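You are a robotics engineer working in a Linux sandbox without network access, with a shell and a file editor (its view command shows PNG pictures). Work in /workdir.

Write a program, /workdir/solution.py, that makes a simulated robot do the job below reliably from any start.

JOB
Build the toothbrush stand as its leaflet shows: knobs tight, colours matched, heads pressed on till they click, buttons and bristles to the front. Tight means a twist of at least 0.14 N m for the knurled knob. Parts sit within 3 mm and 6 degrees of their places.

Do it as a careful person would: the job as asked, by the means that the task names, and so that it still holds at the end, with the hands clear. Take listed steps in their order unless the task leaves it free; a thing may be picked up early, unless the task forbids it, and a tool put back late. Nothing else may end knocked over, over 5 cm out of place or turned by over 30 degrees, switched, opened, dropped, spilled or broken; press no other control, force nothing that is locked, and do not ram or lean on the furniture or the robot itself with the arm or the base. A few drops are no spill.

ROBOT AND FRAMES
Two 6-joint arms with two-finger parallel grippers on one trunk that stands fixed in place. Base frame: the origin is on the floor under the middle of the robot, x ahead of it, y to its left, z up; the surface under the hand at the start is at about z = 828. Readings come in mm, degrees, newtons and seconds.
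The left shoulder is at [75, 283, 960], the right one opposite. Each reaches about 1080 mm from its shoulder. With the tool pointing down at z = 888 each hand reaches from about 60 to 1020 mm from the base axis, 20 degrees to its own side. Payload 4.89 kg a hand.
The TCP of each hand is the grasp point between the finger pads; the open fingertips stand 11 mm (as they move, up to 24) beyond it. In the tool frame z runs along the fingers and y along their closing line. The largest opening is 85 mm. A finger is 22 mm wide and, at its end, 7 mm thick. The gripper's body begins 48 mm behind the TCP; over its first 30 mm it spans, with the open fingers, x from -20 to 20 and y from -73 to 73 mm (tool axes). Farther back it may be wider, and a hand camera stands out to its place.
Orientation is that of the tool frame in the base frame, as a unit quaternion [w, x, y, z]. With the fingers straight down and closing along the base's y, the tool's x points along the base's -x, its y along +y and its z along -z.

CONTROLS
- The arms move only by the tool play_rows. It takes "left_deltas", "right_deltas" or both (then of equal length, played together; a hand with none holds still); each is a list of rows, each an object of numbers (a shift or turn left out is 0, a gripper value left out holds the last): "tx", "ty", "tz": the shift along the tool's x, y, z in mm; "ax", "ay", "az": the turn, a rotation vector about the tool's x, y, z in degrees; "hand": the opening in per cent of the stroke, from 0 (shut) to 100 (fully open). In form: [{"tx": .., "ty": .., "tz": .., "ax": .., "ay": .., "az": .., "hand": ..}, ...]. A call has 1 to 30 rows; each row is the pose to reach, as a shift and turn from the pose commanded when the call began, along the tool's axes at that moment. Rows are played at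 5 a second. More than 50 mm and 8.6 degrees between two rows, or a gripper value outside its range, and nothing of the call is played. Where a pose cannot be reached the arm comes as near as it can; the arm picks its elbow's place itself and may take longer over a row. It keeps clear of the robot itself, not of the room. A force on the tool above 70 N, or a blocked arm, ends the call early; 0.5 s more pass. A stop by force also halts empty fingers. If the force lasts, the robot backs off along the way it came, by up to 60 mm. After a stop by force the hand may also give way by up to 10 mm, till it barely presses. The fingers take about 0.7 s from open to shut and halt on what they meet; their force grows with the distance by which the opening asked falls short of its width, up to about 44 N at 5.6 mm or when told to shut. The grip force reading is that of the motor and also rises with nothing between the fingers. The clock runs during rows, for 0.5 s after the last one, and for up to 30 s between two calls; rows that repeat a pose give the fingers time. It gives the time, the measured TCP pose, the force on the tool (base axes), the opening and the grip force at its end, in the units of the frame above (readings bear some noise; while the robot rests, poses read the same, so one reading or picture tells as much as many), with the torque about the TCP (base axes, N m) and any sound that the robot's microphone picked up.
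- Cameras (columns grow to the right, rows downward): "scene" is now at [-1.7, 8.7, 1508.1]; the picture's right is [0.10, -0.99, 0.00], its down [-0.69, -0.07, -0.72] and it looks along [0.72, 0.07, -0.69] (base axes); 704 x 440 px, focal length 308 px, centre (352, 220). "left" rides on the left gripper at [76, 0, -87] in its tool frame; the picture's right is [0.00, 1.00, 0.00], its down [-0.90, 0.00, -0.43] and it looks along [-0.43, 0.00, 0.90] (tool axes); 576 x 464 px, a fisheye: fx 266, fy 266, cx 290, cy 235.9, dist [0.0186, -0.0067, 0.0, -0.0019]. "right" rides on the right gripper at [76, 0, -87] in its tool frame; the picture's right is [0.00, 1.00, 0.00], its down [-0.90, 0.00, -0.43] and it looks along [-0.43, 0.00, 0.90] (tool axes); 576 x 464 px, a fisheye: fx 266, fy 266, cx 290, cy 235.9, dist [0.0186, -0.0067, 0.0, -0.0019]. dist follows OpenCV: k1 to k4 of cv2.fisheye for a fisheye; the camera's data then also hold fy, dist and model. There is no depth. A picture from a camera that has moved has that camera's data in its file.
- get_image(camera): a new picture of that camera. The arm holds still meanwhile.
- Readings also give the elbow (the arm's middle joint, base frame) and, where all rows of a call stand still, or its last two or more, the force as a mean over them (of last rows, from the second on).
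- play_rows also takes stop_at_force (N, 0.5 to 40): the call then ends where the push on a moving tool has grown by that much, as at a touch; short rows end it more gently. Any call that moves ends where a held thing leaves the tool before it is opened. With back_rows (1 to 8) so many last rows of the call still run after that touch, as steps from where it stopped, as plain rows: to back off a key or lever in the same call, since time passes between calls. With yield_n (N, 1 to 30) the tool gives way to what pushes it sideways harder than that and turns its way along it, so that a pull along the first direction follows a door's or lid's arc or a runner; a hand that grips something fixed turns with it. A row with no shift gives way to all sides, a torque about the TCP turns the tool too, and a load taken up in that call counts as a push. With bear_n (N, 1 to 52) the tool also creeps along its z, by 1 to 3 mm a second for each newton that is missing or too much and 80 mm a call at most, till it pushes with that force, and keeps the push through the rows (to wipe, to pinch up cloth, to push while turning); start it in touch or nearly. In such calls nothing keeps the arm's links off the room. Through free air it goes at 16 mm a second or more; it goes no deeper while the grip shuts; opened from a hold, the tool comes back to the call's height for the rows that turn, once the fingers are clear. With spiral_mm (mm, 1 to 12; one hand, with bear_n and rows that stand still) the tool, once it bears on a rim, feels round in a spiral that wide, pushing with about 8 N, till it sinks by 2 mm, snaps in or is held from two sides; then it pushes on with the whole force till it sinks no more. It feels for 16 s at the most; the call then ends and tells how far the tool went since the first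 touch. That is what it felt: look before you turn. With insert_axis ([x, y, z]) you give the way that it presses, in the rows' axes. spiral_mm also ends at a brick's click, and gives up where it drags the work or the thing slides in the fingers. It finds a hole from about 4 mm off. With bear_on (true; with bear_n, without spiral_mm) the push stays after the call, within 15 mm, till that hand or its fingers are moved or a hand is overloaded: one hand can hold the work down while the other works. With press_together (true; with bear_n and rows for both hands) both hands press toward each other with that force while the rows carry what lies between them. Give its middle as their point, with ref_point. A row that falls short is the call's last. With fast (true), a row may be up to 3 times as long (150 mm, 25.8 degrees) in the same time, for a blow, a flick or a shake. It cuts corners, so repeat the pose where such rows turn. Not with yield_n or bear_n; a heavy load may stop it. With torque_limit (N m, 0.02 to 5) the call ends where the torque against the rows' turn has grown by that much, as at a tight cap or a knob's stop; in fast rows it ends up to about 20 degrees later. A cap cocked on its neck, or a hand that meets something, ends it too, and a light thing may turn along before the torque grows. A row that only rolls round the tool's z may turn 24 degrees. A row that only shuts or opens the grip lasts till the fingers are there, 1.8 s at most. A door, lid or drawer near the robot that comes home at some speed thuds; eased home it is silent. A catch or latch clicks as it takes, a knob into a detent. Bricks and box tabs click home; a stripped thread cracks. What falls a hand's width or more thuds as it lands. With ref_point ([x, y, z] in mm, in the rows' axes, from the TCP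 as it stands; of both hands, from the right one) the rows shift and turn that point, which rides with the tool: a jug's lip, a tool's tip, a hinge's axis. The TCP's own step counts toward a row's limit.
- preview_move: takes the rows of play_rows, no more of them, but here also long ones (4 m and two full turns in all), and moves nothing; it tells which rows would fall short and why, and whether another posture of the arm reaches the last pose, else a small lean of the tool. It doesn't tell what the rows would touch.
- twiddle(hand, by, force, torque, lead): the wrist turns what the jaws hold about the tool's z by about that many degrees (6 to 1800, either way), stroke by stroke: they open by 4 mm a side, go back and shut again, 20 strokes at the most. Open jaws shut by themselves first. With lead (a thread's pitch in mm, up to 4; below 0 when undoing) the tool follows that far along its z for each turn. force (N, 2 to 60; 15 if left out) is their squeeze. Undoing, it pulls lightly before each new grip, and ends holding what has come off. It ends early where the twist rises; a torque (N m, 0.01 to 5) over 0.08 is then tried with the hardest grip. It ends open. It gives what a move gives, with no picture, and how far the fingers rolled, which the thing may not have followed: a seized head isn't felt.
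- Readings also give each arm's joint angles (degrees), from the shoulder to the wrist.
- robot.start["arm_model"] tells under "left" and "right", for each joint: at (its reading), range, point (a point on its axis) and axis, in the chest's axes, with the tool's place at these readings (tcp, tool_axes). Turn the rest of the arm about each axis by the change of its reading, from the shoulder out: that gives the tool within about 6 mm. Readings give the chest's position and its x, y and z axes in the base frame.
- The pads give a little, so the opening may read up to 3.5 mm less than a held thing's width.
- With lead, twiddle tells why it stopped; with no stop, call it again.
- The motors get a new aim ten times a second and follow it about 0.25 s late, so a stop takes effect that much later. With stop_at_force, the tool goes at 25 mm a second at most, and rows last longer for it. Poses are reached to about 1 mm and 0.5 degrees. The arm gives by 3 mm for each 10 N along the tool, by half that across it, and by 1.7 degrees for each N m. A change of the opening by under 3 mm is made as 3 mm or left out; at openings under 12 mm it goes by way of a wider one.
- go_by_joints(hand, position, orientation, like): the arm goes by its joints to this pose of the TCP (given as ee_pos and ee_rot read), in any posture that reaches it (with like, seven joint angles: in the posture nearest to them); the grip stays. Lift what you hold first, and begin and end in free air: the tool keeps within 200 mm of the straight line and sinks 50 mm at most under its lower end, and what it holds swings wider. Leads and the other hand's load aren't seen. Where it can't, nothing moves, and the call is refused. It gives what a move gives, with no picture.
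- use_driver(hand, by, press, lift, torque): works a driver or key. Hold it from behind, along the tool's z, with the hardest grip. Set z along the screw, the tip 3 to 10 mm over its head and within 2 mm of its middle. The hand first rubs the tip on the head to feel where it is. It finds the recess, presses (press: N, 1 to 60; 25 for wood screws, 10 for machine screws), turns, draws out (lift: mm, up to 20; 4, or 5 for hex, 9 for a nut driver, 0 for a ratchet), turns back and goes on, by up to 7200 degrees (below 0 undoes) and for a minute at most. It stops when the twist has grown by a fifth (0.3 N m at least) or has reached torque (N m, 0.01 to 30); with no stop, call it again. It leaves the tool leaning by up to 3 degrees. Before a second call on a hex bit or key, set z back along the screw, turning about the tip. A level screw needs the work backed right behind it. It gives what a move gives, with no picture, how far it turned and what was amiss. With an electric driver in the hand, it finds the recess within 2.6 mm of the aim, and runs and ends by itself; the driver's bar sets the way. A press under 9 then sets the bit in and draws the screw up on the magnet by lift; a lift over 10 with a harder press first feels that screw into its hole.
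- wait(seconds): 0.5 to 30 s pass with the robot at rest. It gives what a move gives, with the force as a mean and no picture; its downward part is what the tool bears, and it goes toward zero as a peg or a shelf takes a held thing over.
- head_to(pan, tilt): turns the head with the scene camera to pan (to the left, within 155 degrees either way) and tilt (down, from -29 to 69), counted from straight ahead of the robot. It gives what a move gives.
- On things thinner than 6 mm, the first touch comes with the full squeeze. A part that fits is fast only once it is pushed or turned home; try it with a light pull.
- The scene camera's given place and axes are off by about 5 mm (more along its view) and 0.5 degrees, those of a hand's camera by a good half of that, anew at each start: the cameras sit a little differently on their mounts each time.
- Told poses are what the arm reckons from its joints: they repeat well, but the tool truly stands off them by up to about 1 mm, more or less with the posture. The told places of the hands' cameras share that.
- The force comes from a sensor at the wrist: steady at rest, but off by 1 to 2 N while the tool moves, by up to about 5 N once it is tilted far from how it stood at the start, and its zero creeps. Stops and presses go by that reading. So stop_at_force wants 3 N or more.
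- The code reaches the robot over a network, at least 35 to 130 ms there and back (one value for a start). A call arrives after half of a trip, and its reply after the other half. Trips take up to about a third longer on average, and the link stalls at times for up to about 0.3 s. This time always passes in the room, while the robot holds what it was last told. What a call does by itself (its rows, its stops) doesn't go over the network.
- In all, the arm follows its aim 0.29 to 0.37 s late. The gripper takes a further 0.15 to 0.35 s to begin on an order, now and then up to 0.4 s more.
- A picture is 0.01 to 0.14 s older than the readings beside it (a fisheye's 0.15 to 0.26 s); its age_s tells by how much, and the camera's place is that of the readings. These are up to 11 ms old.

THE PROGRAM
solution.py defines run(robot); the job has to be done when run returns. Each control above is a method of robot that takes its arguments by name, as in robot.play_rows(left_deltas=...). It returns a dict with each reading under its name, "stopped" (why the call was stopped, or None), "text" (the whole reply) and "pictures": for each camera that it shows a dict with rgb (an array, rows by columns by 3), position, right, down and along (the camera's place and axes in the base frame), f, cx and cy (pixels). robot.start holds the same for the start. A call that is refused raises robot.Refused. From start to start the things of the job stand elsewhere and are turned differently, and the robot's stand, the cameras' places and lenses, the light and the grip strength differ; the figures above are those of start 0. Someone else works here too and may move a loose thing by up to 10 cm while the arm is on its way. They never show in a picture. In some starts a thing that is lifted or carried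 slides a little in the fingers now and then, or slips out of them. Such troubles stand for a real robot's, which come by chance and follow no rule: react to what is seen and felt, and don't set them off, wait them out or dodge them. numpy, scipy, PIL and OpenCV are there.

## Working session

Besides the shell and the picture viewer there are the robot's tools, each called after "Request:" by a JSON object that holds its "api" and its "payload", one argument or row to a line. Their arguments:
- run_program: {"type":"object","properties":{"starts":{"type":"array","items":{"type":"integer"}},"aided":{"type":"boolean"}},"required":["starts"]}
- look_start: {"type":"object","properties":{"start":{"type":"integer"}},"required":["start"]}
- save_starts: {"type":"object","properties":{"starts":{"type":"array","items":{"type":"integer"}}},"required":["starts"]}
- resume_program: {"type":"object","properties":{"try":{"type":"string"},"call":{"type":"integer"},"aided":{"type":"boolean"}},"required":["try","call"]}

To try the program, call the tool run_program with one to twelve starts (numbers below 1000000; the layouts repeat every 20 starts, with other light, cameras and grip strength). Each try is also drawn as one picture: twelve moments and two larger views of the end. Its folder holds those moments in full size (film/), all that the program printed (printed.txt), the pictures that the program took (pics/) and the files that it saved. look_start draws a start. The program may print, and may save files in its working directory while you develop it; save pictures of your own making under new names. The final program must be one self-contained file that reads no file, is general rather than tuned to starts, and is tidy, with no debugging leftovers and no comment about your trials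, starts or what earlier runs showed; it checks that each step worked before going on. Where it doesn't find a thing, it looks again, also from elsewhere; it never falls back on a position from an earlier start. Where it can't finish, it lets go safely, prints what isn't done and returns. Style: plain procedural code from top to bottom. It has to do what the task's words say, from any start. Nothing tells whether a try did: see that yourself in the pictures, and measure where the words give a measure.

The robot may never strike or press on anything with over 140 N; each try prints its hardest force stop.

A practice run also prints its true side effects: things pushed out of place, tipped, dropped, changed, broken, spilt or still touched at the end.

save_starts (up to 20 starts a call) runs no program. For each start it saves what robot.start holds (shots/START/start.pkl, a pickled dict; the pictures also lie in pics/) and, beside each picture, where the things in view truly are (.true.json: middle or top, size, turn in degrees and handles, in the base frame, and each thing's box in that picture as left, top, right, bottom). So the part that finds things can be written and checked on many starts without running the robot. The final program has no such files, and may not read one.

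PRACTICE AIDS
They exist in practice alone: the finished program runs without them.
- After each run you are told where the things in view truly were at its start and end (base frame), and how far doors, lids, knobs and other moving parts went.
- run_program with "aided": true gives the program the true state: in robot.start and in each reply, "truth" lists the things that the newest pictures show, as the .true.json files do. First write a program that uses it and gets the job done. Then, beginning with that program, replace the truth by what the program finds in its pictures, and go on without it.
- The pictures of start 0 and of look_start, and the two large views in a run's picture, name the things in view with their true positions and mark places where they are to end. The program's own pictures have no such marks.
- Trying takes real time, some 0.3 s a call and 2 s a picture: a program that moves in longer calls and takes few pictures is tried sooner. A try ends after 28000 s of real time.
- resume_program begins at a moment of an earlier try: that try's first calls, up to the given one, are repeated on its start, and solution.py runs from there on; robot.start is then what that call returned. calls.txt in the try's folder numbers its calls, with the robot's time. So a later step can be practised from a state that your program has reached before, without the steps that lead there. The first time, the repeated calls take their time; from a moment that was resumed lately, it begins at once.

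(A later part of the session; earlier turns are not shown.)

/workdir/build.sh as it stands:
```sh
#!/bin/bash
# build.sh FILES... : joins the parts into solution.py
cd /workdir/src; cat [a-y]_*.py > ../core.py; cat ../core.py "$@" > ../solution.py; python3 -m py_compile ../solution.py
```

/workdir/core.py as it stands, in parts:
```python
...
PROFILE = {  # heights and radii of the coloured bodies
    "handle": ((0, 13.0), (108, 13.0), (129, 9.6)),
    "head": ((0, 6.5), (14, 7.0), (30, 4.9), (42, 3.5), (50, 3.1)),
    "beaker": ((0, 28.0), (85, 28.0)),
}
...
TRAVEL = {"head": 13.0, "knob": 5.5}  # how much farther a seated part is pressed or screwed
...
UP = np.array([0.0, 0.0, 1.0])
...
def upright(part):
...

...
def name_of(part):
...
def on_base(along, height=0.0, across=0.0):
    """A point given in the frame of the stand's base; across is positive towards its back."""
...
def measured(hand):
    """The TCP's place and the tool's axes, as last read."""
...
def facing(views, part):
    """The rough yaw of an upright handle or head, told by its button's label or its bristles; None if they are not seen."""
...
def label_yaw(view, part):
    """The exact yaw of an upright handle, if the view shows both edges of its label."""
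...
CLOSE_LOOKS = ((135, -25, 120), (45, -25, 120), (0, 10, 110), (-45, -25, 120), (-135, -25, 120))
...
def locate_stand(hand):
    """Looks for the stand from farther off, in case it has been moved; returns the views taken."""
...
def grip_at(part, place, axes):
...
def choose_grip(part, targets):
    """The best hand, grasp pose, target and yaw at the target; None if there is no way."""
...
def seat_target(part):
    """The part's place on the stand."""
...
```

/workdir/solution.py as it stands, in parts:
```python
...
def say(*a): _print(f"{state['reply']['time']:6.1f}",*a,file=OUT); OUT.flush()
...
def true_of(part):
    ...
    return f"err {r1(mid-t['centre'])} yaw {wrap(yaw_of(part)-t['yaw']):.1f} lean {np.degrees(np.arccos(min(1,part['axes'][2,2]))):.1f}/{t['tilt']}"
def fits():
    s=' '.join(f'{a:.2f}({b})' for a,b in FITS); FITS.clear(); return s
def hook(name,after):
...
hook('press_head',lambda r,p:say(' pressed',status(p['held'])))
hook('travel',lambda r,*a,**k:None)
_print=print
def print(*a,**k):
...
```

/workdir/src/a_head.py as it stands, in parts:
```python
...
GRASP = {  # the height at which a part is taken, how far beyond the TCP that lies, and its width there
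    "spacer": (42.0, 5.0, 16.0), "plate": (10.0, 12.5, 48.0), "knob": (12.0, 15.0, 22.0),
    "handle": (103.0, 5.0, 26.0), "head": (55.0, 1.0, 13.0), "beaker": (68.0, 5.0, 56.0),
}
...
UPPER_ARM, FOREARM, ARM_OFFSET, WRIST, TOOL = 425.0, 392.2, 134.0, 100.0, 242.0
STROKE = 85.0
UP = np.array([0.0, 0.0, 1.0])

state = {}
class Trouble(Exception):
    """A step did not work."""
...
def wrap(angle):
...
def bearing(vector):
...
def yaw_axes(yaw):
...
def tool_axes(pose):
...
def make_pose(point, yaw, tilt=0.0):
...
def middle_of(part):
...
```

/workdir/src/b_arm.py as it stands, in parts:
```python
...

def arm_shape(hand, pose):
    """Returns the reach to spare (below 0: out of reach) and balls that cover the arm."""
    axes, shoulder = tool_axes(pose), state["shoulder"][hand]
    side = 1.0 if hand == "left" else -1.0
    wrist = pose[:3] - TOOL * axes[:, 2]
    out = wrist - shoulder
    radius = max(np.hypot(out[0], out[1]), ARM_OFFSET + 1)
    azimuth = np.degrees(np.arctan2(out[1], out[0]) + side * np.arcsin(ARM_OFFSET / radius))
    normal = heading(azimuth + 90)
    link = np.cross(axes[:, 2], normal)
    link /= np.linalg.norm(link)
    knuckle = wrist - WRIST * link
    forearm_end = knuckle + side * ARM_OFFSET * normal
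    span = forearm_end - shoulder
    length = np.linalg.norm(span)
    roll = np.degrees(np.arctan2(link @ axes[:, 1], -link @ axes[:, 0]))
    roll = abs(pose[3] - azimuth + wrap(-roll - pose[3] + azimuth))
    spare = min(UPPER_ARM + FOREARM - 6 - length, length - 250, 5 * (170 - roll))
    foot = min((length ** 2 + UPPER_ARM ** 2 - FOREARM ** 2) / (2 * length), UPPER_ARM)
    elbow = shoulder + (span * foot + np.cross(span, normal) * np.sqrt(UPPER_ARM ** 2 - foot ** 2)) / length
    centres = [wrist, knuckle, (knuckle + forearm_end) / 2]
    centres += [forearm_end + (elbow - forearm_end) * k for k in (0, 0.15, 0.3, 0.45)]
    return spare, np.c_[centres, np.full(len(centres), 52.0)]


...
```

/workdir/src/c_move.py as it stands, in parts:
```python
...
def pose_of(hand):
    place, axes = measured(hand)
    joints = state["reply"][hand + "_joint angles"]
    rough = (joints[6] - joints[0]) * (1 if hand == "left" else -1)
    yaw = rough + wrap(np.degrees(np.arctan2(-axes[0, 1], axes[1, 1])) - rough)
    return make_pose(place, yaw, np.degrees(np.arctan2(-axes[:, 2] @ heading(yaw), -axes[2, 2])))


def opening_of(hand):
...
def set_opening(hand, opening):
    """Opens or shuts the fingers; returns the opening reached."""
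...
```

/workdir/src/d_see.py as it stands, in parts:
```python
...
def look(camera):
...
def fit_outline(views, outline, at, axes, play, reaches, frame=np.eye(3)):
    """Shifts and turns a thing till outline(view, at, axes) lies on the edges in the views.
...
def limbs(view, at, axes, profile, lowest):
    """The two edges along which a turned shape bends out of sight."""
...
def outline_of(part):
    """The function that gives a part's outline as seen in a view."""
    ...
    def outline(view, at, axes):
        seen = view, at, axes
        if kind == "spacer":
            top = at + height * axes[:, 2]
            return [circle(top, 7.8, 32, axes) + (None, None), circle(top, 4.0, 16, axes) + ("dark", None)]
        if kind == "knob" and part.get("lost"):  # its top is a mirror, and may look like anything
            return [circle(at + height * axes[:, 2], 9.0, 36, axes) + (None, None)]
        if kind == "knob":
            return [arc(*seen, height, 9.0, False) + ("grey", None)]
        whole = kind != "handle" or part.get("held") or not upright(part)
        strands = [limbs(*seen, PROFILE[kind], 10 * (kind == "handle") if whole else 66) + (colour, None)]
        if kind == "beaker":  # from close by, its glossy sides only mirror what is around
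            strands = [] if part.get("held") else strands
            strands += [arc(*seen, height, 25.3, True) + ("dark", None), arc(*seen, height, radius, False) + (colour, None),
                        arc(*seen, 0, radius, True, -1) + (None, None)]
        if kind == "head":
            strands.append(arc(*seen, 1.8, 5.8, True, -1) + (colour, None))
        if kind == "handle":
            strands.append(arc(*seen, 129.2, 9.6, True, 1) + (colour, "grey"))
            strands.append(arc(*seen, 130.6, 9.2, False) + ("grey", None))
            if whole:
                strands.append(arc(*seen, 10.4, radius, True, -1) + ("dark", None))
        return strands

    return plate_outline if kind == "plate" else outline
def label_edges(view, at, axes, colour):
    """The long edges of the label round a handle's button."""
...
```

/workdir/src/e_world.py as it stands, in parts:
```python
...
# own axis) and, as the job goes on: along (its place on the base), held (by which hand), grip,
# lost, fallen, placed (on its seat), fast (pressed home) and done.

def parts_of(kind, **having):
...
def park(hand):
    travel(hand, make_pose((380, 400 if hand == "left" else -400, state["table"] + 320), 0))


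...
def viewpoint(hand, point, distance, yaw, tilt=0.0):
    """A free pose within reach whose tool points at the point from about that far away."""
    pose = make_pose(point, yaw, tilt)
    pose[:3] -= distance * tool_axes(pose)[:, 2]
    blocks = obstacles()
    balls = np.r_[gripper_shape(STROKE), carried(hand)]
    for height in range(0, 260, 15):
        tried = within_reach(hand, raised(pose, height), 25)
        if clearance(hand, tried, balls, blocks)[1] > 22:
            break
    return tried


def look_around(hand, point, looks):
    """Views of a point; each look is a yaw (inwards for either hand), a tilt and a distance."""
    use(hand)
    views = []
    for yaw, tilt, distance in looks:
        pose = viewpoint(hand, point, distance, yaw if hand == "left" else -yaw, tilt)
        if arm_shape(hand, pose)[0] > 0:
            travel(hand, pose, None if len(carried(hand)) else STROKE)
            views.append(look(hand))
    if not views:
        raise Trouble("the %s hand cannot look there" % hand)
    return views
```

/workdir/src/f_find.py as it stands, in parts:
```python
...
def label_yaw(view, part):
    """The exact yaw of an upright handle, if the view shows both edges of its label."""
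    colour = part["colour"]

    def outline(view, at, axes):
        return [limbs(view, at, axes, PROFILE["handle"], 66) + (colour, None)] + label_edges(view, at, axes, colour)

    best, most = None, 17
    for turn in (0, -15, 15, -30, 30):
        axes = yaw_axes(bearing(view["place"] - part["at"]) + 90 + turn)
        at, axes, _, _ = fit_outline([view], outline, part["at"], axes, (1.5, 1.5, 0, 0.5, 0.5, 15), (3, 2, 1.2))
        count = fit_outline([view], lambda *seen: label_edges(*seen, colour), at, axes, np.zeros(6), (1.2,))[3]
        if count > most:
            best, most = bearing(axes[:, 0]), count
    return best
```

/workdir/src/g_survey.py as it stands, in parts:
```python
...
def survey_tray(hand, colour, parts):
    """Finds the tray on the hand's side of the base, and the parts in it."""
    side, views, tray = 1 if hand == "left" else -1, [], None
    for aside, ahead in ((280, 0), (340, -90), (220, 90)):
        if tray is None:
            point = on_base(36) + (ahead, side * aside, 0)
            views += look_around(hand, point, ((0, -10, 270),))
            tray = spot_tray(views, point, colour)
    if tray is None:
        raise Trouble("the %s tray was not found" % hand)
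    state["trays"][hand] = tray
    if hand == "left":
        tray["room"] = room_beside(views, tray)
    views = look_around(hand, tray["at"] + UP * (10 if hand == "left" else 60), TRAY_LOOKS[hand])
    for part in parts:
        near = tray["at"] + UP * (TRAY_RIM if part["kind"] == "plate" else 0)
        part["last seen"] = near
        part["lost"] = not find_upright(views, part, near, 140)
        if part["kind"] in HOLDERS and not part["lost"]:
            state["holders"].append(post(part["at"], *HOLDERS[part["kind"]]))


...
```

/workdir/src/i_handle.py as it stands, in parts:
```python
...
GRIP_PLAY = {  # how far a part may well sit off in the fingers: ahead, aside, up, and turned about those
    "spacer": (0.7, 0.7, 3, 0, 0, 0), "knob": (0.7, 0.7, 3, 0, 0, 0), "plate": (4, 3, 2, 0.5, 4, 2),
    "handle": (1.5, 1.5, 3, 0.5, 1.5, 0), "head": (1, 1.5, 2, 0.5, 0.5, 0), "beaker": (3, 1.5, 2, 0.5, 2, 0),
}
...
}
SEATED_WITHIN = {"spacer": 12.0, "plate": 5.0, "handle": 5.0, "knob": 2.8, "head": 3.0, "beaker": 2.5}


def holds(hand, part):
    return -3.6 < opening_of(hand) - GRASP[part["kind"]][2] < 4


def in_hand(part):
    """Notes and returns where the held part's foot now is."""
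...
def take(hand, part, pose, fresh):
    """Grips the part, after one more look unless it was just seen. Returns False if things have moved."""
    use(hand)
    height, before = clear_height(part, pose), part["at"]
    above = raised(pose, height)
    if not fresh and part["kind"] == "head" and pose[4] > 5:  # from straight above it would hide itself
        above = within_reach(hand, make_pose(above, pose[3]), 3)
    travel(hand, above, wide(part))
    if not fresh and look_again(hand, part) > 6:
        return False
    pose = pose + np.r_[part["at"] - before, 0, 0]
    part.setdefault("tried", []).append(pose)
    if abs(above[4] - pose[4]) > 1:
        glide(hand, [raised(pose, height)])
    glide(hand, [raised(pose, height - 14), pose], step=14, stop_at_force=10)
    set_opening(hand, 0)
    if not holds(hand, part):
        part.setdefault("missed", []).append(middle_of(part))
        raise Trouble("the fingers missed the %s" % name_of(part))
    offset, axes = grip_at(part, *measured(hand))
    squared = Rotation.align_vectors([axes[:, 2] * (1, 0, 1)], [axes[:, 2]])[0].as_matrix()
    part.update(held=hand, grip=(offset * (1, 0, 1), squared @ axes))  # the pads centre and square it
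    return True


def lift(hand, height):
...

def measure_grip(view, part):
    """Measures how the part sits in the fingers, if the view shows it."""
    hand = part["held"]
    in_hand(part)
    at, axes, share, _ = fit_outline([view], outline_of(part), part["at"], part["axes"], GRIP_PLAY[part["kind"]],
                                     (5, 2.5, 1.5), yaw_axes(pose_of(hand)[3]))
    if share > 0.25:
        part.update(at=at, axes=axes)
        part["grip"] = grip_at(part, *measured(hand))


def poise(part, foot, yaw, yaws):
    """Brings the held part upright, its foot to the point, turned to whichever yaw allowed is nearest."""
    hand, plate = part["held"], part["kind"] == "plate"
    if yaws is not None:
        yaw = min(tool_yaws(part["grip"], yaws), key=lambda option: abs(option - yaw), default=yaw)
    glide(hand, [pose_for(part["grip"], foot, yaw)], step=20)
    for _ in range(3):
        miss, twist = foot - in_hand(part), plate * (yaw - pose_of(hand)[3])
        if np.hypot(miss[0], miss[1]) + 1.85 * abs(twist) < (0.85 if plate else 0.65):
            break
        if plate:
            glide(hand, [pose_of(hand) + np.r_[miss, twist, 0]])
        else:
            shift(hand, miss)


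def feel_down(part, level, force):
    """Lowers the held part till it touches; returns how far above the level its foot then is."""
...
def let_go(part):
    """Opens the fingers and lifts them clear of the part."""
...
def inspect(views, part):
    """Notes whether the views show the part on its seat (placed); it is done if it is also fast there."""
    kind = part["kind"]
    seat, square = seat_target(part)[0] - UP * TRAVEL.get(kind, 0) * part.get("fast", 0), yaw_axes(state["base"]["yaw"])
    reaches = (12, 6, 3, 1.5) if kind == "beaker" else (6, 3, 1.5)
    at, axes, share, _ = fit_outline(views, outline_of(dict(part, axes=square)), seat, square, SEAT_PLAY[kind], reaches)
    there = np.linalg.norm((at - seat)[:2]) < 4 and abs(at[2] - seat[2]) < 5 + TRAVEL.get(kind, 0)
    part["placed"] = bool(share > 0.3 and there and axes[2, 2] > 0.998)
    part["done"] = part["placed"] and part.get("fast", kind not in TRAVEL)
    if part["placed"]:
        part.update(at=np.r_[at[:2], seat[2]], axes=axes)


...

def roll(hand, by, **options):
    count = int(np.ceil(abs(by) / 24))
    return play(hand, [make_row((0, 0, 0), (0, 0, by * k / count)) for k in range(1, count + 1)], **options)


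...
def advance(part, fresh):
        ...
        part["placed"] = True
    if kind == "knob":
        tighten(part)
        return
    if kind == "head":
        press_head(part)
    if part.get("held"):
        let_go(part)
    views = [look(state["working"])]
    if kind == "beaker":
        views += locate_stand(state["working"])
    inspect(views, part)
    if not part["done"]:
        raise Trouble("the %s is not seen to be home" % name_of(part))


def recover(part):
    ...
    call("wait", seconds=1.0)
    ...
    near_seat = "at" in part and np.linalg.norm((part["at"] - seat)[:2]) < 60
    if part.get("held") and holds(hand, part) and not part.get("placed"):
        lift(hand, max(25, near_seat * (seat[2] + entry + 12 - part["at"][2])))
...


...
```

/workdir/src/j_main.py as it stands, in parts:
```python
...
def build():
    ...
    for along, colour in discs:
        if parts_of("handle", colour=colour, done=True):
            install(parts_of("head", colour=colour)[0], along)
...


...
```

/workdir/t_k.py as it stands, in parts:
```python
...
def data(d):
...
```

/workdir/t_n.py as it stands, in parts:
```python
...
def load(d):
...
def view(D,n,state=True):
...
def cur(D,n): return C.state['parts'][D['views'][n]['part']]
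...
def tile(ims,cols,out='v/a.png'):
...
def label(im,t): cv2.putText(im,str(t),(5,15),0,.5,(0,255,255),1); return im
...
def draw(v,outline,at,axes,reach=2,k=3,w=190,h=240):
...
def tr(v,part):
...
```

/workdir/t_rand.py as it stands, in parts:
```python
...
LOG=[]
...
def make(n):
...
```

View /workdir/v/a.png

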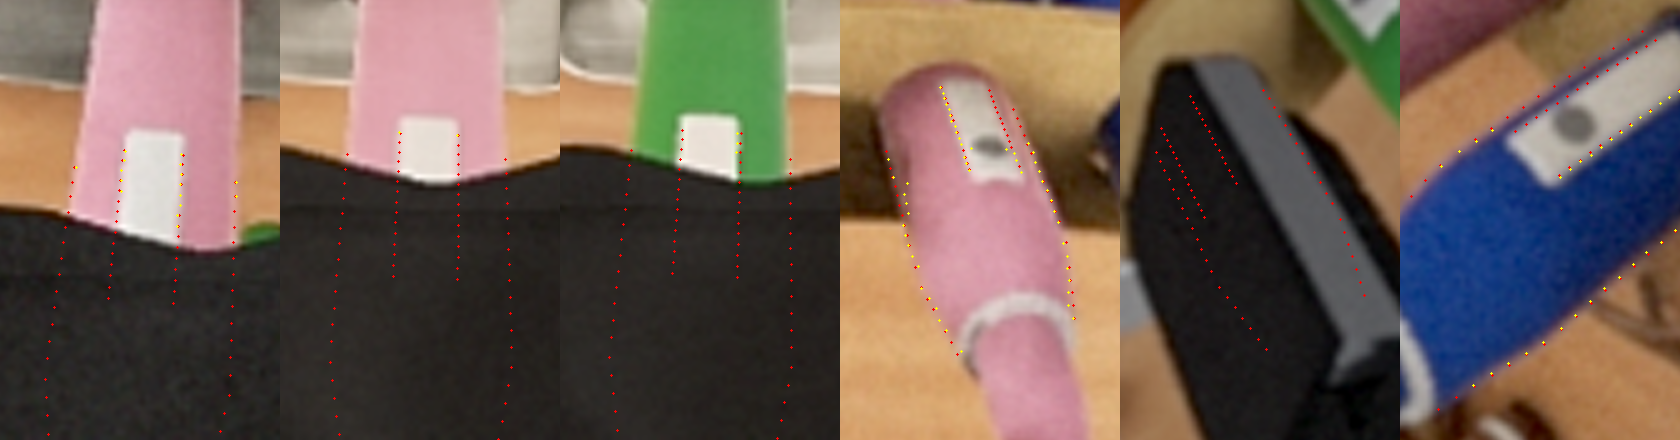

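```bash
cd /workdir && python3 - <<'EOF'
def sub(f,a,b):
    s=open(f).read(); assert s.count(a)==1,(f,a,s.count(a)); open(f,'w').write(s.replace(a,b))
sub('src/f_find.py','best, most = None, 17','best, most = None, 12')
sub('src/f_find.py','"""The exact yaw of an upright handle, if the view shows both edges of its label."""','"""The exact yaw of an upright handle; None if the view does not show the edges of its label."""')
# azimuth helper
sub('src/b_arm.py','''def arm_shape(hand, pose):
    """Returns the reach to spare (below 0: out of reach) and balls that cover the arm."""
    axes, shoulder = tool_axes(pose), state["shoulder"][hand]
    side = 1.0 if hand == "left" else -1.0
    wrist = pose[:3] - TOOL * axes[:, 2]
    out = wrist - shoulder
    radius = max(np.hypot(out[0], out[1]), ARM_OFFSET + 1)
    azimuth = np.degrees(np.arctan2(out[1], out[0]) + side * np.arcsin(ARM_OFFSET / radius))
''','''def arm_azimuth(hand, wrist):
    """The way the arm points when its wrist is at that place."""
    out = wrist - state["shoulder"][hand]
    return bearing(out) + SIDE[hand] * np.degrees(np.arcsin(ARM_OFFSET / max(np.hypot(out[0], out[1]), ARM_OFFSET + 1)))


def arm_shape(hand, pose):
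    """Returns the reach to spare (below 0: out of reach) and balls that cover the arm."""
    axes, shoulder = tool_axes(pose), state["shoulder"][hand]
    wrist = pose[:3] - TOOL * axes[:, 2]
    azimuth = arm_azimuth(hand, wrist)
''')
sub('src/b_arm.py','knuckle + side * ARM_OFFSET * normal','knuckle + SIDE[hand] * ARM_OFFSET * normal')
sub('src/a_head.py','STROKE = 85.0\n','STROKE = 85.0\nSIDE = {"left": 1, "right": -1}\n')
sub('src/c_move.py','(1 if hand == "left" else -1)','SIDE[hand]')
sub('src/e_world.py','400 if hand == "left" else -400','400 * SIDE[hand]')
sub('src/e_world.py','yaw if hand == "left" else -yaw','yaw * SIDE[hand]')
sub('src/e_world.py','''    pose = make_pose(point, yaw, tilt)
    pose[:3] -= distance''','''    ahead = arm_azimuth(hand, point)
    pose = make_pose(point, ahead + np.clip(wrap(yaw - ahead), -160, 160), tilt)
    pose[:3] -= distance''')
sub('src/g_survey.py','side, views, tray = 1 if hand == "left" else -1, [], None','views, tray = [], None')
sub('src/g_survey.py','side * aside','SIDE[hand] * aside')
# slides
sub('src/i_handle.py','''def holds(hand, part):
    return -3.6 < opening_of(hand) - GRASP[part["kind"]][2] < 4
''','''def holds(hand):
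    """Whether the fingers, told to shut, have something between them."""
    return opening_of(hand) > 2.5
''')
sub('src/i_handle.py','''    set_opening(hand, 0)
    if not holds(hand, part):
        part.setdefault''','''    if not -3.6 < set_opening(hand, 0) - GRASP[part["kind"]][2] < 4:
        part.setdefault''')
sub('src/i_handle.py','''    if not holds(hand, part):
        raise Trouble("the %s slipped out"''','''    if not holds(hand):
        raise Trouble("the %s slipped out"''')
sub('src/i_handle.py','holds(hand, part) and not','holds(hand) and not')
sub('src/i_handle.py','''    """Measures how the part sits in the fingers, if the view shows it."""
    hand = part["held"]
    in_hand(part)
    at, axes, share, _ = fit_outline([view], outline_of(part), part["at"], part["axes"], GRIP_PLAY[part["kind"]],
                                     (5, 2.5, 1.5), yaw_axes(pose_of(hand)[3]))
    if share > 0.25:
''','''    """Measures how the part sits in the fingers, if the view shows it; a long part may have slid down in them."""
    hand, kind, most = part["held"], part["kind"], 0
    in_hand(part)
    for slide in range(0, SLIDES.get(kind, 0) + 1, 7):
        fit = fit_outline([view], outline_of(part), part["at"] - slide * part["axes"][:, 2], part["axes"], GRIP_PLAY[kind],
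                          (5, 2.5, 1.5), yaw_axes(pose_of(hand)[3]))
        if slide == 0 or fit[3] > most:
            at, axes, share, most = *fit[:3], fit[3] + 5 * (slide == 0)
    if share > 0.25:
''')
sub('src/i_handle.py','SEATED_WITHIN =','SLIDES = {"spacer": 14, "handle": 56, "beaker": 21}\nSEATED_WITHIN =')
EOF
./build.sh dev.txt && python3 lint.py | tail -1 && python3 t_lab2.py | head -12 | cut -c1-200 && cat > t_gr.py <<'EOF'
from t_n import *
import glob,os
R={}
for d in sorted(glob.glob('runs/0[12]*')):
    d=d[5:]
    if d<'013' or not os.path.exists(f'runs/{d}/data.pkl'): continue
    D=load(d)
    for n,k in enumerate(D['views']):
        if not k['tag'].startswith(('hover','insert')) or not k['truth']: continue
        for fake in (0,12,25):
            v=view(D,n); p=cur(D,n)
            if p['kind'] not in C.SLIDES or not p.get('held') or fake>C.SLIDES[p['kind']]: continue
            place,axes=v['tool']; C.measured=lambda h:(place,axes)
            C.pose_of=lambda h:C.make_pose(place,np.degrees(np.arctan2(-axes[0,1],axes[1,1])))
            C.in_hand(p); t=tr(v,p)
            if t is None or np.linalg.norm(t['centre']-C.middle_of(p))>40: continue
            p['grip']=(p['grip'][0]+fake*p['grip'][1][:,2],p['grip'][1])
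            C.measure_grip(v,p); e=C.middle_of(p)-t['centre']; R.setdefault((p['kind'],fake),[]).append(e)
            if abs(e[2])>3.5: print(d,n,p['kind'],fake,e.round(1))
for k,e in R.items(): e=np.array(e); print(k,len(e),e.mean(0).round(1),e.std(0).round(1))
EOF
python3 t_gr.py | tail -40
```

```text
long lines []
0 15 13 seen 11 rms 0.6 max 0.9
15 30 25 seen 22 rms 1.1 max 2.6
30 45 36 seen 28 rms 1.8 max 3.9
45 60 67 seen 33 rms 1.7 max 3.6
60 90 168 seen 4 rms 48.6 max 97.2
90 181 112 seen 0 rms 0 max 0
('013_start13', 49, 'pink', False) [  1.6  34.  224.9   nan]
('013_start13', 49, 'orange', False) [-16.9  32.8 232.4   2.6]
('013_start13', 76, 'green', False) [  0.   34.2 224.5   nan]
('013_start13', 86, 'green', False) [-88.6  46.5 158.6 -97.2]
('020_start47', 57, 'pink', False) [ 28.5  38.6 275.4   nan]
('020_start47', 91, 'orange', True) [-24.9  45.  273.8   nan]
013_start13 25 spacer 12 [2.1 0.2 8.9]
016_start26 43 handle 12 [ 0.3  3.9 -3.9]
016_start26 43 handle 25 [ 0.6  5.7 -6.9]
016_start26 46 handle 12 [ 0.2  6.2 -9.7]
016_start26 46 handle 25 [  0.3   7.1 -11. ]
020_start53 28 spacer 0 [ 5.5  0.9 -6.9]
020_start53 28 spacer 12 [6.4 0.9 4. ]
020_start53 29 spacer 0 [ 5.9  1.2 -7.1]
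020_start53 29 spacer 12 [6.2 1.4 4.6]
021_start70 28 spacer 12 [-0.8 -0.  11.4]
022_start90 28 spacer 12 [ 1.5  1.3 14.4]
022_start90 42 handle 0 [ 2.1  4.9 -7.9]
022_start90 42 handle 12 [ 1.4  2.9 -4.2]
('spacer', 0) 48 [0.  0.1 0.1] [1.3 0.8 1.6]
('spacer', 12) 48 [-0.   0.1  1.5] [1.5 0.8 2.8]
('handle', 0) 47 [-0.2  0.4 -0.4] [0.8 1.1 1.3]
('handle', 12) 47 [-0.1  0.5 -0.7] [0.8 1.4 1.8]
('handle', 25) 47 [-0.1  0.6 -0.8] [0.8 1.6 2. ]
('beaker', 0) 13 [-0.2  0.1  0.3] [0.7 0.5 0.6]
('beaker', 12) 13 [-0.3 -0.1  0.9] [0.7 0.6 1.1]
```

```bash
cd /workdir && cat > t_y.py <<'EOF'
from t_n import *
ims=[]
for d,n,sl in (('022_start90',42,(0,21,28,35,42)),('016_start26',46,(0,7,14))):
    D=load(d); v=view(D,n); p=cur(D,n)
    place,axes=v['tool']; C.measured=lambda h:(place,axes); C.in_hand(p); t=tr(v,p)
    for s in sl:
        at,ax,sh,c=C.fit_outline([v],C.outline_of(p),p['at']-s*p['axes'][:,2],p['axes'],C.GRIP_PLAY['handle'],(5,2.5,1.5),C.yaw_axes(np.degrees(np.arctan2(-axes[0,1],axes[1,1]))))
        print(d,s,(at+75*ax[:,2]-t['centre']).round(1),np.degrees(np.arccos(ax[2,2])).round(1),round(sh,2),c)
        ims.append(draw(v,C.outline_of(p),at,ax,1.5,3,110,280))
tile(ims,8)
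EOF
python3 t_y.py
```

```text
022_start90 0 [ 0.4 -0.7 31.3] 1.0 0.39 29
022_start90 21 [ 0.3  0.1 15.9] 2.9 0.4 32
022_start90 28 [ 0.3 -0.6  3. ] 1.4 0.52 42
022_start90 35 [ 1.   1.7 -1.9] 0.7 0.59 51
022_start90 42 [ 1.2  2.7 -4. ] 0.4 0.61 54
016_start26 0 [-0.6  0.9 -0.6] 0.1 0.51 41
016_start26 7 [-0.3  3.3 -4.7] 1.1 0.45 39
016_start26 14 [ 0.1  5.4 -8.5] 2.1 0.51 44
```

View /workdir/v/a.png

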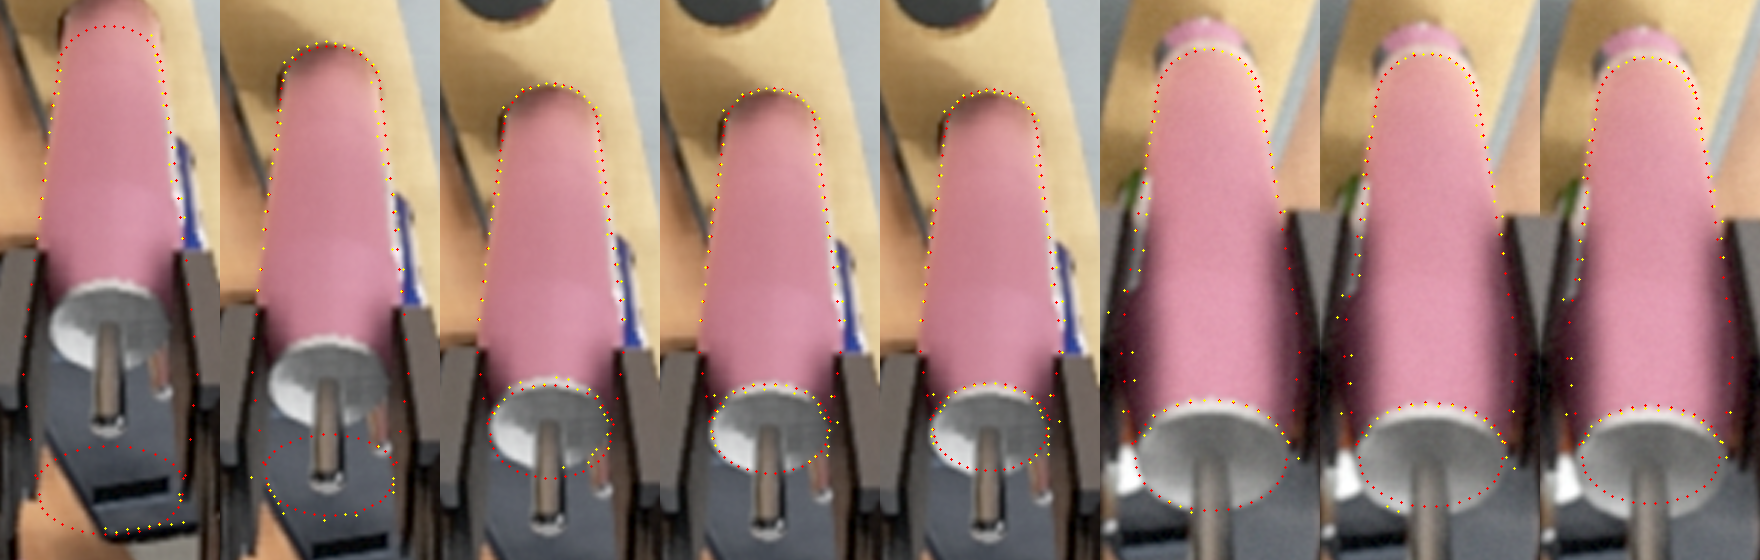

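```bash
cd /workdir && python3 - <<'EOF'
s=open('src/i_handle.py').read()
i=s.index('def measure_grip'); j=s.index('def poise')
s=s[:i]+'''def measure_grip(view, part):
    """Measures how the part sits in the fingers, if the view shows it; a long part may have slid down in them."""
    hand, kind = part["held"], part["kind"]
    at, axes, frame = in_hand(part), part["axes"], yaw_axes(pose_of(hand)[3])
    if kind in SLIDES:
        slid = [fit_outline([view], outline_of(part), at - slide * axes[:, 2], axes, (0.1, 0.5, 3, 0.2, 0.3, 0), (4, 2), frame)
                for slide in range(0, SLIDES[kind], 5)]
        best = max(slid, key=lambda fit: fit[3])
        if best[3] > slid[0][3] + 4:
            at = at + axes[:, 2] * (best[0][2] - at[2])
    at, axes, share, _ = fit_outline([view], outline_of(part), at, axes, GRIP_PLAY[kind], (5, 2.5, 1.5), frame)
    if share > 0.25:
        part.update(at=at, axes=axes)
        part["grip"] = grip_at(part, *measured(hand))


'''+s[j:]
s=s.replace('SLIDES = {"spacer": 14, "handle": 56, "beaker": 21}','SLIDES = {"spacer": 20, "handle": 60, "beaker": 25}')
open('src/i_handle.py','w').write(s)
EOF
./build.sh dev.txt && python3 lint.py | tail -1 && time python3 t_gr.py | tail -40
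```

```text
long lines [1548]
013_start13 25 spacer 12 [2.1 0.2 8.9]
013_start5 48 handle 12 [-1.5 -2.7 10.4]
016_start31 48 handle 12 [ 0.4 -0.4 11.2]
020_start53 28 spacer 0 [ 5.5  0.9 -6.9]
020_start53 28 spacer 12 [6.4 0.9 4. ]
020_start53 29 spacer 0 [ 5.9  1.2 -7.1]
020_start53 29 spacer 12 [6.2 1.4 4.6]
021_start70 28 spacer 12 [-0.8 -0.  11.4]
022_start90 73 beaker 12 [-1.2 -2.1  9.4]
022_start90 74 beaker 12 [-1.5 -2.7  9.6]
('spacer', 0) 48 [0.  0.1 0.1] [1.3 0.8 1.6]
('spacer', 12) 48 [0.  0.1 1.1] [1.5 0.8 2.1]
('handle', 0) 47 [-0.2  0.3 -0.3] [0.8 0.9 0.7]
('handle', 12) 47 [-0.2  0.3  0.1] [0.8 1.  2.3]
('handle', 25) 47 [-0.2  0.3 -0.3] [0.8 0.9 0.7]
('beaker', 0) 13 [-0.2  0.1  0.3] [0.7 0.5 0.6]
('beaker', 12) 13 [-0.5 -0.4  1.8] [0.8 1.  3.3]
('beaker', 25) 13 [-0.2  0.1  0.4] [0.7 0.5 0.6]
real	0m28.107s
user	0m27.922s
sys	0m0.368s
```

```bash
cd /workdir && python3 - <<'EOF'
def sub(f,a,b):
    s=open(f).read(); assert s.count(a)==1,(f,a,s.count(a)); open(f,'w').write(s.replace(a,b))
f='src/i_handle.py'
sub(f,'''        slid = [fit_outline([view], outline_of(part), at - slide * axes[:, 2], axes, (0.1, 0.5, 3, 0.2, 0.3, 0), (4, 2), frame)
                for slide in range(0, SLIDES[kind], 5)]''','''        slid = [fit_outline([view], outline_of(part), at - slide * axes[:, 2], axes, SLIDE_PLAY, (4, 2), frame)
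                for slide in range(0, SLIDES[kind], 5)]''')
sub(f,'SLIDES = {"spacer": 20, "handle": 60, "beaker": 25}\n','SLIDES = {"spacer": 20, "handle": 60, "beaker": 25}  # how far these may slide down and still be held\nSLIDE_PLAY = (0.1, 0.5, 3, 0.2, 0.3, 0)\n')
sub(f,'''def roll(hand, by, **options):''','''def face_front(part):
    """Looks at a seated handle from the front, and turns it if its button does not face that way."""
    seat, point = seat_target(part), on_base(part["along"], 90)
    for _ in range(4):
        hand, front = state["working"], state["base"]["yaw"]
        views = look_around(hand, point, [(SIDE[hand] * (front + 90), -25, 100)])
        inspect(views, part)
        if not part["placed"]:
            return
        yaw = label_yaw(views[0], part)
        if yaw is None:
            yaw = facing(look_around(hand, point, CLOSE_LOOKS), part)
        if yaw is None or abs(wrap(yaw - front)) < 3:
            part["done"] = part["fast"] = yaw is not None
            return
        part["axes"] = yaw_axes(yaw)
        plan = choose_grip(part, [seat])
        if plan is None:
            raise Trouble("there is no way to turn the %s" % name_of(part))
        take(plan[0], part, plan[1], True)
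        lift(plan[0], 30)
        poise(part, seat[0] + 30 * UP, plan[3], seat[2])
        feel_down(part, seat[0][2] - 3, 4)
        let_go(part)


def roll(hand, by, **options):''')
sub(f,'''    views = [look(state["working"])]
    if kind == "beaker":
        views += locate_stand(state["working"])
    inspect(views, part)
''','''    if kind == "handle":
        face_front(part)
    elif kind == "beaker":
        inspect([look(state["working"])] + locate_stand(state["working"]), part)
    else:
        inspect([look(state["working"])], part)
''')
sub(f,'part.get("fast", kind not in TRAVEL)','part.get("fast", kind in ("spacer", "plate", "beaker"))')
sub('src/j_main.py','parts_of("handle", colour=colour, done=True)','parts_of("handle", colour=colour, placed=True)')
sub('src/e_world.py','fast (pressed home) and done','fast (pressed home or turned right) and done')
EOF
./build.sh dev.txt && python3 lint.py | tail -1; cat t_mock.py; cat t_rand.py
```

```text
long lines []
"""Kinematic mock: exercises the control flow of solution.py (perception stubbed) to catch Python errors."""
import sys,os,numpy as np,copy,importlib.util
from scipy.spatial.transform import Rotation as R
from devlib import start
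import t_plan, core
s=int(sys.argv[1]); P=float(sys.argv[2]); rng=np.random.default_rng(s)
t_plan.world(s); W=copy.deepcopy({k:core.state[k] for k in('base','parts','trays','holders')}); st=start(s)
spec=importlib.util.spec_from_file_location('sol','solution.py'); S=importlib.util.module_from_spec(spec)
os.makedirs('/tmp/mock',exist_ok=True); spec.loader.exec_module(S); S.OUT=open('/tmp/mock/out.txt','w'); os.chdir('/tmp/mock')
class Robot:
    class Refused(Exception): pass
    def __init__(s):
        s.start=st; s.r=dict(st); s.yaw={'left':0.,'right':0.}
    def out(s,stopped=None,text=''): s.r.update(stopped=stopped,text=text,time=s.r['time']+1); return dict(s.r)
    def play_rows(s,**k):
        h='left' if 'left_deltas' in k else 'right'; rows=k[h+'_deltas']; assert 1<=len(rows)<=30
        p,A=S.measured(h); prev=np.zeros(6); stopped=None
        for row in rows:
            v=np.array([row.get(c,0) for c in('tx','ty','tz','ax','ay','az')]); d=v-prev
            assert np.linalg.norm(d[:3])<=50.01,d
            dr=np.degrees((R.from_rotvec(prev[3:],degrees=True).inv()*R.from_rotvec(v[3:],degrees=True)).magnitude())
            assert dr<=8.61 or (dr<=24.01 and not np.any(v[:5])),(dr,v); prev=v
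            B=A@R.from_rotvec(v[3:],degrees=True).as_matrix(); s.yaw[h]+=S.wrap(np.degrees(np.arctan2(-B[0,1],B[1,1]))-s.yaw[h])
            if 'hand' in row:
                assert 0<=row['hand']<=100; o=row['hand']*.85; part=S.state['parts'][S.state.get('DEVPART') or 0]
                s.r[h+'_opening']=S.GRASP[part['kind']][2]-.4 if o<20.5 and (o==0 or part['kind']=='knob') else o
        x,y,z,w=R.from_matrix(B).as_quat(); s.r[h+'_ee_pos']=p+A@v[:3]; s.r[h+'_ee_rot']=[w,x,y,z]
        s.r[h+'_joint angles']=[0]*6+[s.yaw[h]*(1 if h=='left' else -1)]
        if len(S.carried(h)) and len(rows)>6 and 'stop_at_force' not in k and rng.random()<P: s.r[h+'_opening']=0; stopped='held thing left'
        return s.out(stopped,'heard: snap' if rng.random()<.3 else '')
    def twiddle(s,**k): return s.out(None,'rose to the torque asked for')
    def wait(s,**k): return s.out()
    def get_image(s,camera): return dict(s.r,pictures=st['pictures'])
def survey():
    S.state.update(base=W['base'],trays=W['trays'],holders=W['holders']); S.use('left'); pool=list(W['parts'])
    for p in S.state['parts']:
        q=[q for q in pool if q['kind']==p['kind'] and q.get('colour')==p.get('colour')][0]; pool=[x for x in pool if x is not q]; p.update(q); p['axes']=R.from_rotvec(np.random.normal(0,.002,3)).as_matrix()@p['axes']; p['at']=p['at']+np.random.normal(0,.3,3)
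S.survey=survey
real=S.fit_outline
def fo(views,outline,at,axes,*a):
    real(views[:1],outline,at,axes,*a); ok=rng.random()>P; S.LAST[0]=at
    return at,axes,.8*ok,80*ok
S.fit_outline=fo
ru,rl=S.find_upright,S.find_lying
def fu(views,part,near,spread,*a):
    ru(views[:1],dict(part),near,min(spread,25),*a)
    if part.get('lost'):
        if 'at' not in part:
            if part.get('fallen') and part['kind']!='plate' and not part.get('was') : return False
            part.update(at=np.r_[part['last seen'][:2] if part['kind']!='plate' else (640,0),828.],axes=S.yaw_axes(-70)); part['was']=False
        return S.upright(part)
    return rng.random()>P
def fl(views,part,near,spread):
    rl(views[:1],dict(part,axes=np.eye(3)),near,25)
    if 'at' not in part: part.update(at=np.array([640,30,828+S.SIZE[part['kind']][0]]),axes=S.lying_axes(rng.uniform(0,360)),was=True)
    return True
S.find_upright,S.find_lying=fu,fl
S.run(Robot())
"""Kinematic mock on randomly changed layouts: how often planning or travel gives up."""
import sys,os,numpy as np,copy,time
from scipy.spatial.transform import Rotation as R
from devlib import start
import t_plan, core as S
LOG=[]
class Robot:
    class Refused(Exception): pass
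    def __init__(s,st): s.start=st; s.r=dict(st); s.yaw={'left':0.,'right':0.}; s.minx=9e9; s.maxz=0
    def out(s,stopped=None,text=''): s.r.update(stopped=stopped,text=text,time=s.r['time']+1); return dict(s.r)
    def play_rows(s,**k):
        h='left' if 'left_deltas' in k else 'right'; p,A=S.measured(h)
        for row in k[h+'_deltas']:
            v=np.array([row.get(c,0) for c in('tx','ty','tz','ax','ay','az')])
            B=A@R.from_rotvec(v[3:],degrees=True).as_matrix(); s.yaw[h]+=S.wrap(np.degrees(np.arctan2(-B[0,1],B[1,1]))-s.yaw[h])
            if 'hand' in row:
                o=row['hand']*.85; part=CUR[0]
                s.r[h+'_opening']=S.GRASP[part['kind']][2]-.4 if o<20.5 and (o==0 or part['kind']=='knob') else o
            if any(q.get('held')==h for q in S.state['parts']): s.minx=min(s.minx,(p+A@v[:3])[0]-S.state['trays']['left']['at'][0])
        x,y,z,w=R.from_matrix(B).as_quat(); s.r[h+'_ee_pos']=p+A@v[:3]; s.r[h+'_ee_rot']=[w,x,y,z]
        s.r[h+'_joint angles']=[0]*6+[s.yaw[h]*(1 if h=='left' else -1)]
        return s.out(None,'heard: snap')
    def twiddle(s,**k): return s.out(None,'rose to the torque asked for')
    def wait(s,**k): return s.out()
CUR=[None]; _install=S.install
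def install(p,a): CUR[0]=p; _install(p,a)
S.install=install; S.look=lambda h:None; S.fit_outline=lambda v,o,at,ax,*a:(at,ax,.8,80); S.spot_plate=lambda *a:[]; S.spot_base=lambda *a:None
def fu(v,p,*a,**k): return True
S.find_upright=fu
def search(p): p['lost']=p['fallen']=False; return True
S.search=search; S.work_loose=lambda p:None
S.print=lambda *a:LOG.append(' '.join(map(str,a)))
_cg=S.choose_grip
def cg(p,t):
    t0=time.time(); r=_cg(p,t)
    if r and p.get('cramped'): LOG.append(f"cramped {p['kind']} {np.round(r[1][3:])}")
    if r and len(t)>1: LOG.append(f"rest {p['kind']}")
    if time.time()-t0>4: LOG.append(f"slow {time.time()-t0:.0f}")
    return r
S.choose_grip=cg
def make(n):
    rng=np.random.default_rng(n); s=n%20; t_plan.world(s); W=copy.deepcopy({k:S.state[k] for k in('base','parts','trays','holders')})
    tr=W['trays']['left']; tr['room']=rng.choice([136,138,148,160,180])+5; A=S.yaw_axes(tr['yaw']); info=[]
    if n>=20:
        for kind,lo,hi in (('beaker',(30,-68),(98,0)),('spacer',(-125,-92),(60,20))):
            for p in [p for p in W['parts'] if p['kind']==kind]:
                while True:
                    q=rng.uniform(lo,hi)
                    if kind=='spacer' and rng.random()<.6: q[0]=rng.uniform(-122,-95)
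                    at=tr['at']+A@np.r_[q,4]
                    if all(np.linalg.norm((at-o['at'])[:2])>S.SIZE[kind][0]+S.SIZE[o['kind']][0]+6 for o in W['parts'] if o is not p and o['kind']!='plate'): break
                p['at']=at; info.append(np.round(q).astype(int).tolist())
    return s,W,info
def one(n):
    s,W,info=make(n); LOG.clear()
    def survey():
        S.state.update(base=W['base'],trays=W['trays'],holders=W['holders']); S.use('left'); pool=list(W['parts'])
        for p in S.state['parts']:
            q=[q for q in pool if q['kind']==p['kind'] and q.get('colour')==p.get('colour')][0]; pool=[x for x in pool if x is not q]; p.update(q); p['axes']=R.from_rotvec(np.random.normal(0,.002,3)).as_matrix()@p['axes']; p['at']=p['at']+np.random.normal(0,.3,3)
    S.survey=survey; r=Robot(start(s)); S.run(r)
    out=[]
    for l in LOG:
        if l not in out and l!='The stand is built.': out.append(l[:70])
    return f"{n} room {W['trays']['left']['room']} {info} minx {r.minx:.0f} {out}"
if __name__=='__main__':
    import multiprocessing as M
    with M.Pool(os.cpu_count()) as P:
        for l in P.imap(one,(range(int(sys.argv[1]),int(sys.argv[2])) if len(sys.argv)==3 else map(int,sys.argv[1:]))): print(l,flush=True)
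```

```bash
cd /workdir && python3 - <<'EOF'
s=open('t_rand.py').read()
s=s.replace("S.print=lambda","""FR=[]
def ly(v,p):
    place,A=S.measured(S.state['working']); cam=place+A@(76,0,-87); off=cam-p['at']-85*S.UP; by=S.state['base']['yaw']
    FR.append((round(S.wrap(S.bearing(off)-by+90)),round(np.degrees(np.arcsin(off[2]/np.linalg.norm(off)))),round(np.linalg.norm(off))))
    if TURN and not p.get('devturned'): p['devturned']=1; return by+np.random.uniform(-180,180)
    return by
S.label_yaw=ly; TURN=os.environ.get('TURN')
S.print=lambda""")
s=s.replace("s,W,info=make(n); LOG.clear()","s,W,info=make(n); LOG.clear(); FR.clear()").replace("minx {r.minx:.0f} {out}","minx {r.minx:.0f} {out} {max(FR,key=lambda f:abs(f[0]),default=0)} {max((f[1] for f in FR),default=0)}")
open('t_rand.py','w').write(s)
s=open('t_mock.py').read()
s=s.replace("S.find_upright,S.find_lying=fu,fl","""S.find_upright,S.find_lying=fu,fl
rly=S.label_yaw
def ly(v,p):
    rly(v,p); return None if rng.random()<P else S.state['base']['yaw']+(rng.random()<.3)*rng.uniform(-40,40)
S.label_yaw=ly""")
open('t_mock.py','w').write(s)
s=open('src/dev.txt').read()
s=s.replace("hook('travel'","hook('label_yaw',lambda r,v,p:(FITS.clear(),say(' label',None if r is None else round(wrap(r-state['base']['yaw']),1),true_of(dict(p,axes=yaw_axes(r or 0))),f'v{len(KEPT)-1}')))\nhook('facing',lambda r,v,p:say(' facing',r,true_of(dict(p,axes=yaw_axes(r or 0)))))\nhook('travel'")
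s=s.replace("def fits():\n    s=' '.join(f'{a:.2f}({b})' for a,b in FITS)","def fits():\n    s=' '.join(f'{a:.2f}({b})' for a,b in (FITS if len(FITS)<7 else FITS[:3]+FITS[-3:]))")
open('src/dev.txt','w').write(s)
EOF
./build.sh dev.txt; time TURN=1 python3 t_rand.py 0 20; nproc
```

```text
0 room 185 [] minx -91 [] (0, 44, 205) 44
1 room 153 [] minx -90 [] (0, 44, 205) 44
2 room 185 [] minx -170 [] (0, 44, 205) 44
3 room 185 [] minx -90 [] (0, 44, 205) 44
4 room 165 [] minx -86 ['Mishap: there is no way to turn the pink handle'] (0, 44, 205) 44
5 room 165 [] minx -59 ['Mishap: the left hand cannot look there', 'Not done: orange handle'] (142, 38, 233) 57
6 room 153 [] minx -87 [] (-33, 47, 194) 47
7 room 185 [] minx -113 [] (0, 44, 205) 44
8 room 165 [] minx -80 [] (0, 44, 205) 44
9 room 153 [] minx -105 [] (0, 44, 205) 44
10 room 165 [] minx -134 [] (0, 44, 205) 44
11 room 141 [] minx -81 [] (0, 44, 205) 44
12 room 165 [] minx -100 [] (0, 44, 205) 44
13 room 185 [] minx -130 ['rest spacer'] (0, 44, 205) 44
14 room 141 [] minx -90 [] (0, 44, 205) 44
15 room 185 [] minx -83 [] (0, 44, 205) 44
16 room 153 [] minx -115 [] (0, 44, 205) 44
17 room 165 [] minx -87 [] (18, 61, 163) 64
18 room 185 [] minx -71 ['Mishap: the right hand cannot look there', 'rest head', 'Not done: blue handle, pink handle, green handle'] (-136, 38, 232) 38
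19 room 153 [] minx -125 [] (0, 44, 205) 44
2
real	1m58.763s
user	3m53.596s
sys	0m0.183s
```

```bash
cd /workdir && cat > t_lab3.py <<'EOF'
from t_n import *
import glob,os
S=[]
for d in sorted(glob.glob('runs/0[12]*')):
    d=d[5:]
    if d<'013' or not os.path.exists(f'runs/{d}/data.pkl'): continue
    D=load(d)
    for n,k in enumerate(D['views']):
        if not k['truth'] or not k['base'] or (d=='020_start53' and n>60): continue
        v=None
        for i,p in enumerate(k['parts']):
            if p['kind']=='handle' and 'at' in p and not p.get('held') and C.upright(p):
                t=tr(k,p)
                if t is None or np.linalg.norm(t['centre']-C.middle_of(p))>4: continue
                off=k['place']-p['at']-85*C.UP; a=C.wrap(C.bearing(off)-t['yaw']+90); el=np.degrees(np.arcsin(off[2]/np.linalg.norm(off)))
                if np.linalg.norm(off)<260 and 30<el<66 and abs(a)<66:
                    v=v or view(D,n); S.append((d,n,v,p,t['yaw'],a,el))
def label_yaw(view, part, mask, play):
    colour = part["colour"]
    def outline(view, at, axes):
        L=C.limbs(view, at, axes, C.PROFILE["handle"], 66)
        if mask:
            local=(L[0]-at)@axes; keep=(local[:,2]>106)|(local[:,1]>-13*np.cos(np.radians(mask))); L=tuple(x[keep] for x in L)
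        return [L + (colour, None)] + C.label_edges(view, at, axes, colour)
    best, most = None, 12
    for turn in (0, -15, 15, -30, 30):
        axes = C.yaw_axes(Y + 3*np.random.randn() + turn)
        at, axes, _, _ = C.fit_outline([view], outline, part["at"], axes, play, (3, 2, 1.2))
        count = C.fit_outline([view], lambda *seen: C.label_edges(*seen, colour), at, axes, np.zeros(6), (1.2,))[3]
        if count > most: best, most = C.bearing(axes[:, 0]), count
    return best
for mask,half,play in ((0,20,(1.5,1.5,0,.5,.5,15)),(50,20,(1.5,1.5,0,.5,.5,15)),(50,20,(1.5,1.5,0,.2,.2,15)),(50,20,(.4,.4,0,.2,.2,15))):
    C.LABEL_HALF_ANGLE=half; E=[]
    for d,n,v,p,Y,a,el in S:
        f=label_yaw(v,p,mask,play); E.append((np.nan if f is None else C.wrap(f-Y),a,el,p.get('placed',0)))
    E=np.array(E,float); g=np.isfinite(E[:,0]); print(mask,half,play)
    print('   ',' | '.join(f"{(m&g).sum()}/{m.sum()} {E[m&g,0].mean():+.1f} {E[m&g,0].std():.1f}" for lo,hi in((-66,-50),(-50,-35),(-35,-15),(-15,15),(15,35),(35,50),(50,66)) for m in [(E[:,1]>lo)&(E[:,1]<=hi)]))
    m=g&(E[:,2]>54); print('    steep',m.sum(),(E[:,2]>54).sum(),np.sqrt((E[m,0]**2).mean()).round(1),' seated',np.sqrt((E[g&(E[:,3]>0),0]**2).mean()).round(1))
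EOF
python3 t_lab3.py
```

```text
0 20 (1.5, 1.5, 0, 0.5, 0.5, 15)
    27/49 +0.7 1.4 | 36/46 +1.1 1.8 | 28/31 +0.2 1.2 | 19/22 +0.1 0.6 | 14/15 +0.3 0.7 | 21/24 +0.6 1.1 | 20/27 +1.4 1.6
    steep 94 115 1.2  seated 1.0
50 20 (1.5, 1.5, 0, 0.5, 0.5, 15)
    27/49 +1.0 1.5 | 36/46 +0.9 2.0 | 28/31 +0.2 1.1 | 19/22 +0.1 0.7 | 14/15 +0.2 0.8 | 21/24 +0.6 1.0 | 20/27 +1.2 1.6
    steep 94 115 1.2  seated 1.1
50 20 (1.5, 1.5, 0, 0.2, 0.2, 15)
    27/49 +1.0 1.6 | 36/46 +1.0 2.0 | 28/31 +0.4 1.3 | 19/22 +0.2 0.6 | 14/15 +0.2 0.7 | 21/24 +0.5 1.1 | 20/27 +1.3 1.5
    steep 94 115 1.2  seated 1.1
50 20 (0.4, 0.4, 0, 0.2, 0.2, 15)
    27/49 -0.7 3.5 | 35/46 +1.8 3.3 | 29/31 +0.1 1.5 | 19/22 +0.7 1.9 | 14/15 +0.3 1.2 | 21/24 +0.3 1.1 | 20/27 +0.7 2.2
    steep 95 115 1.8  seated 2.2
```

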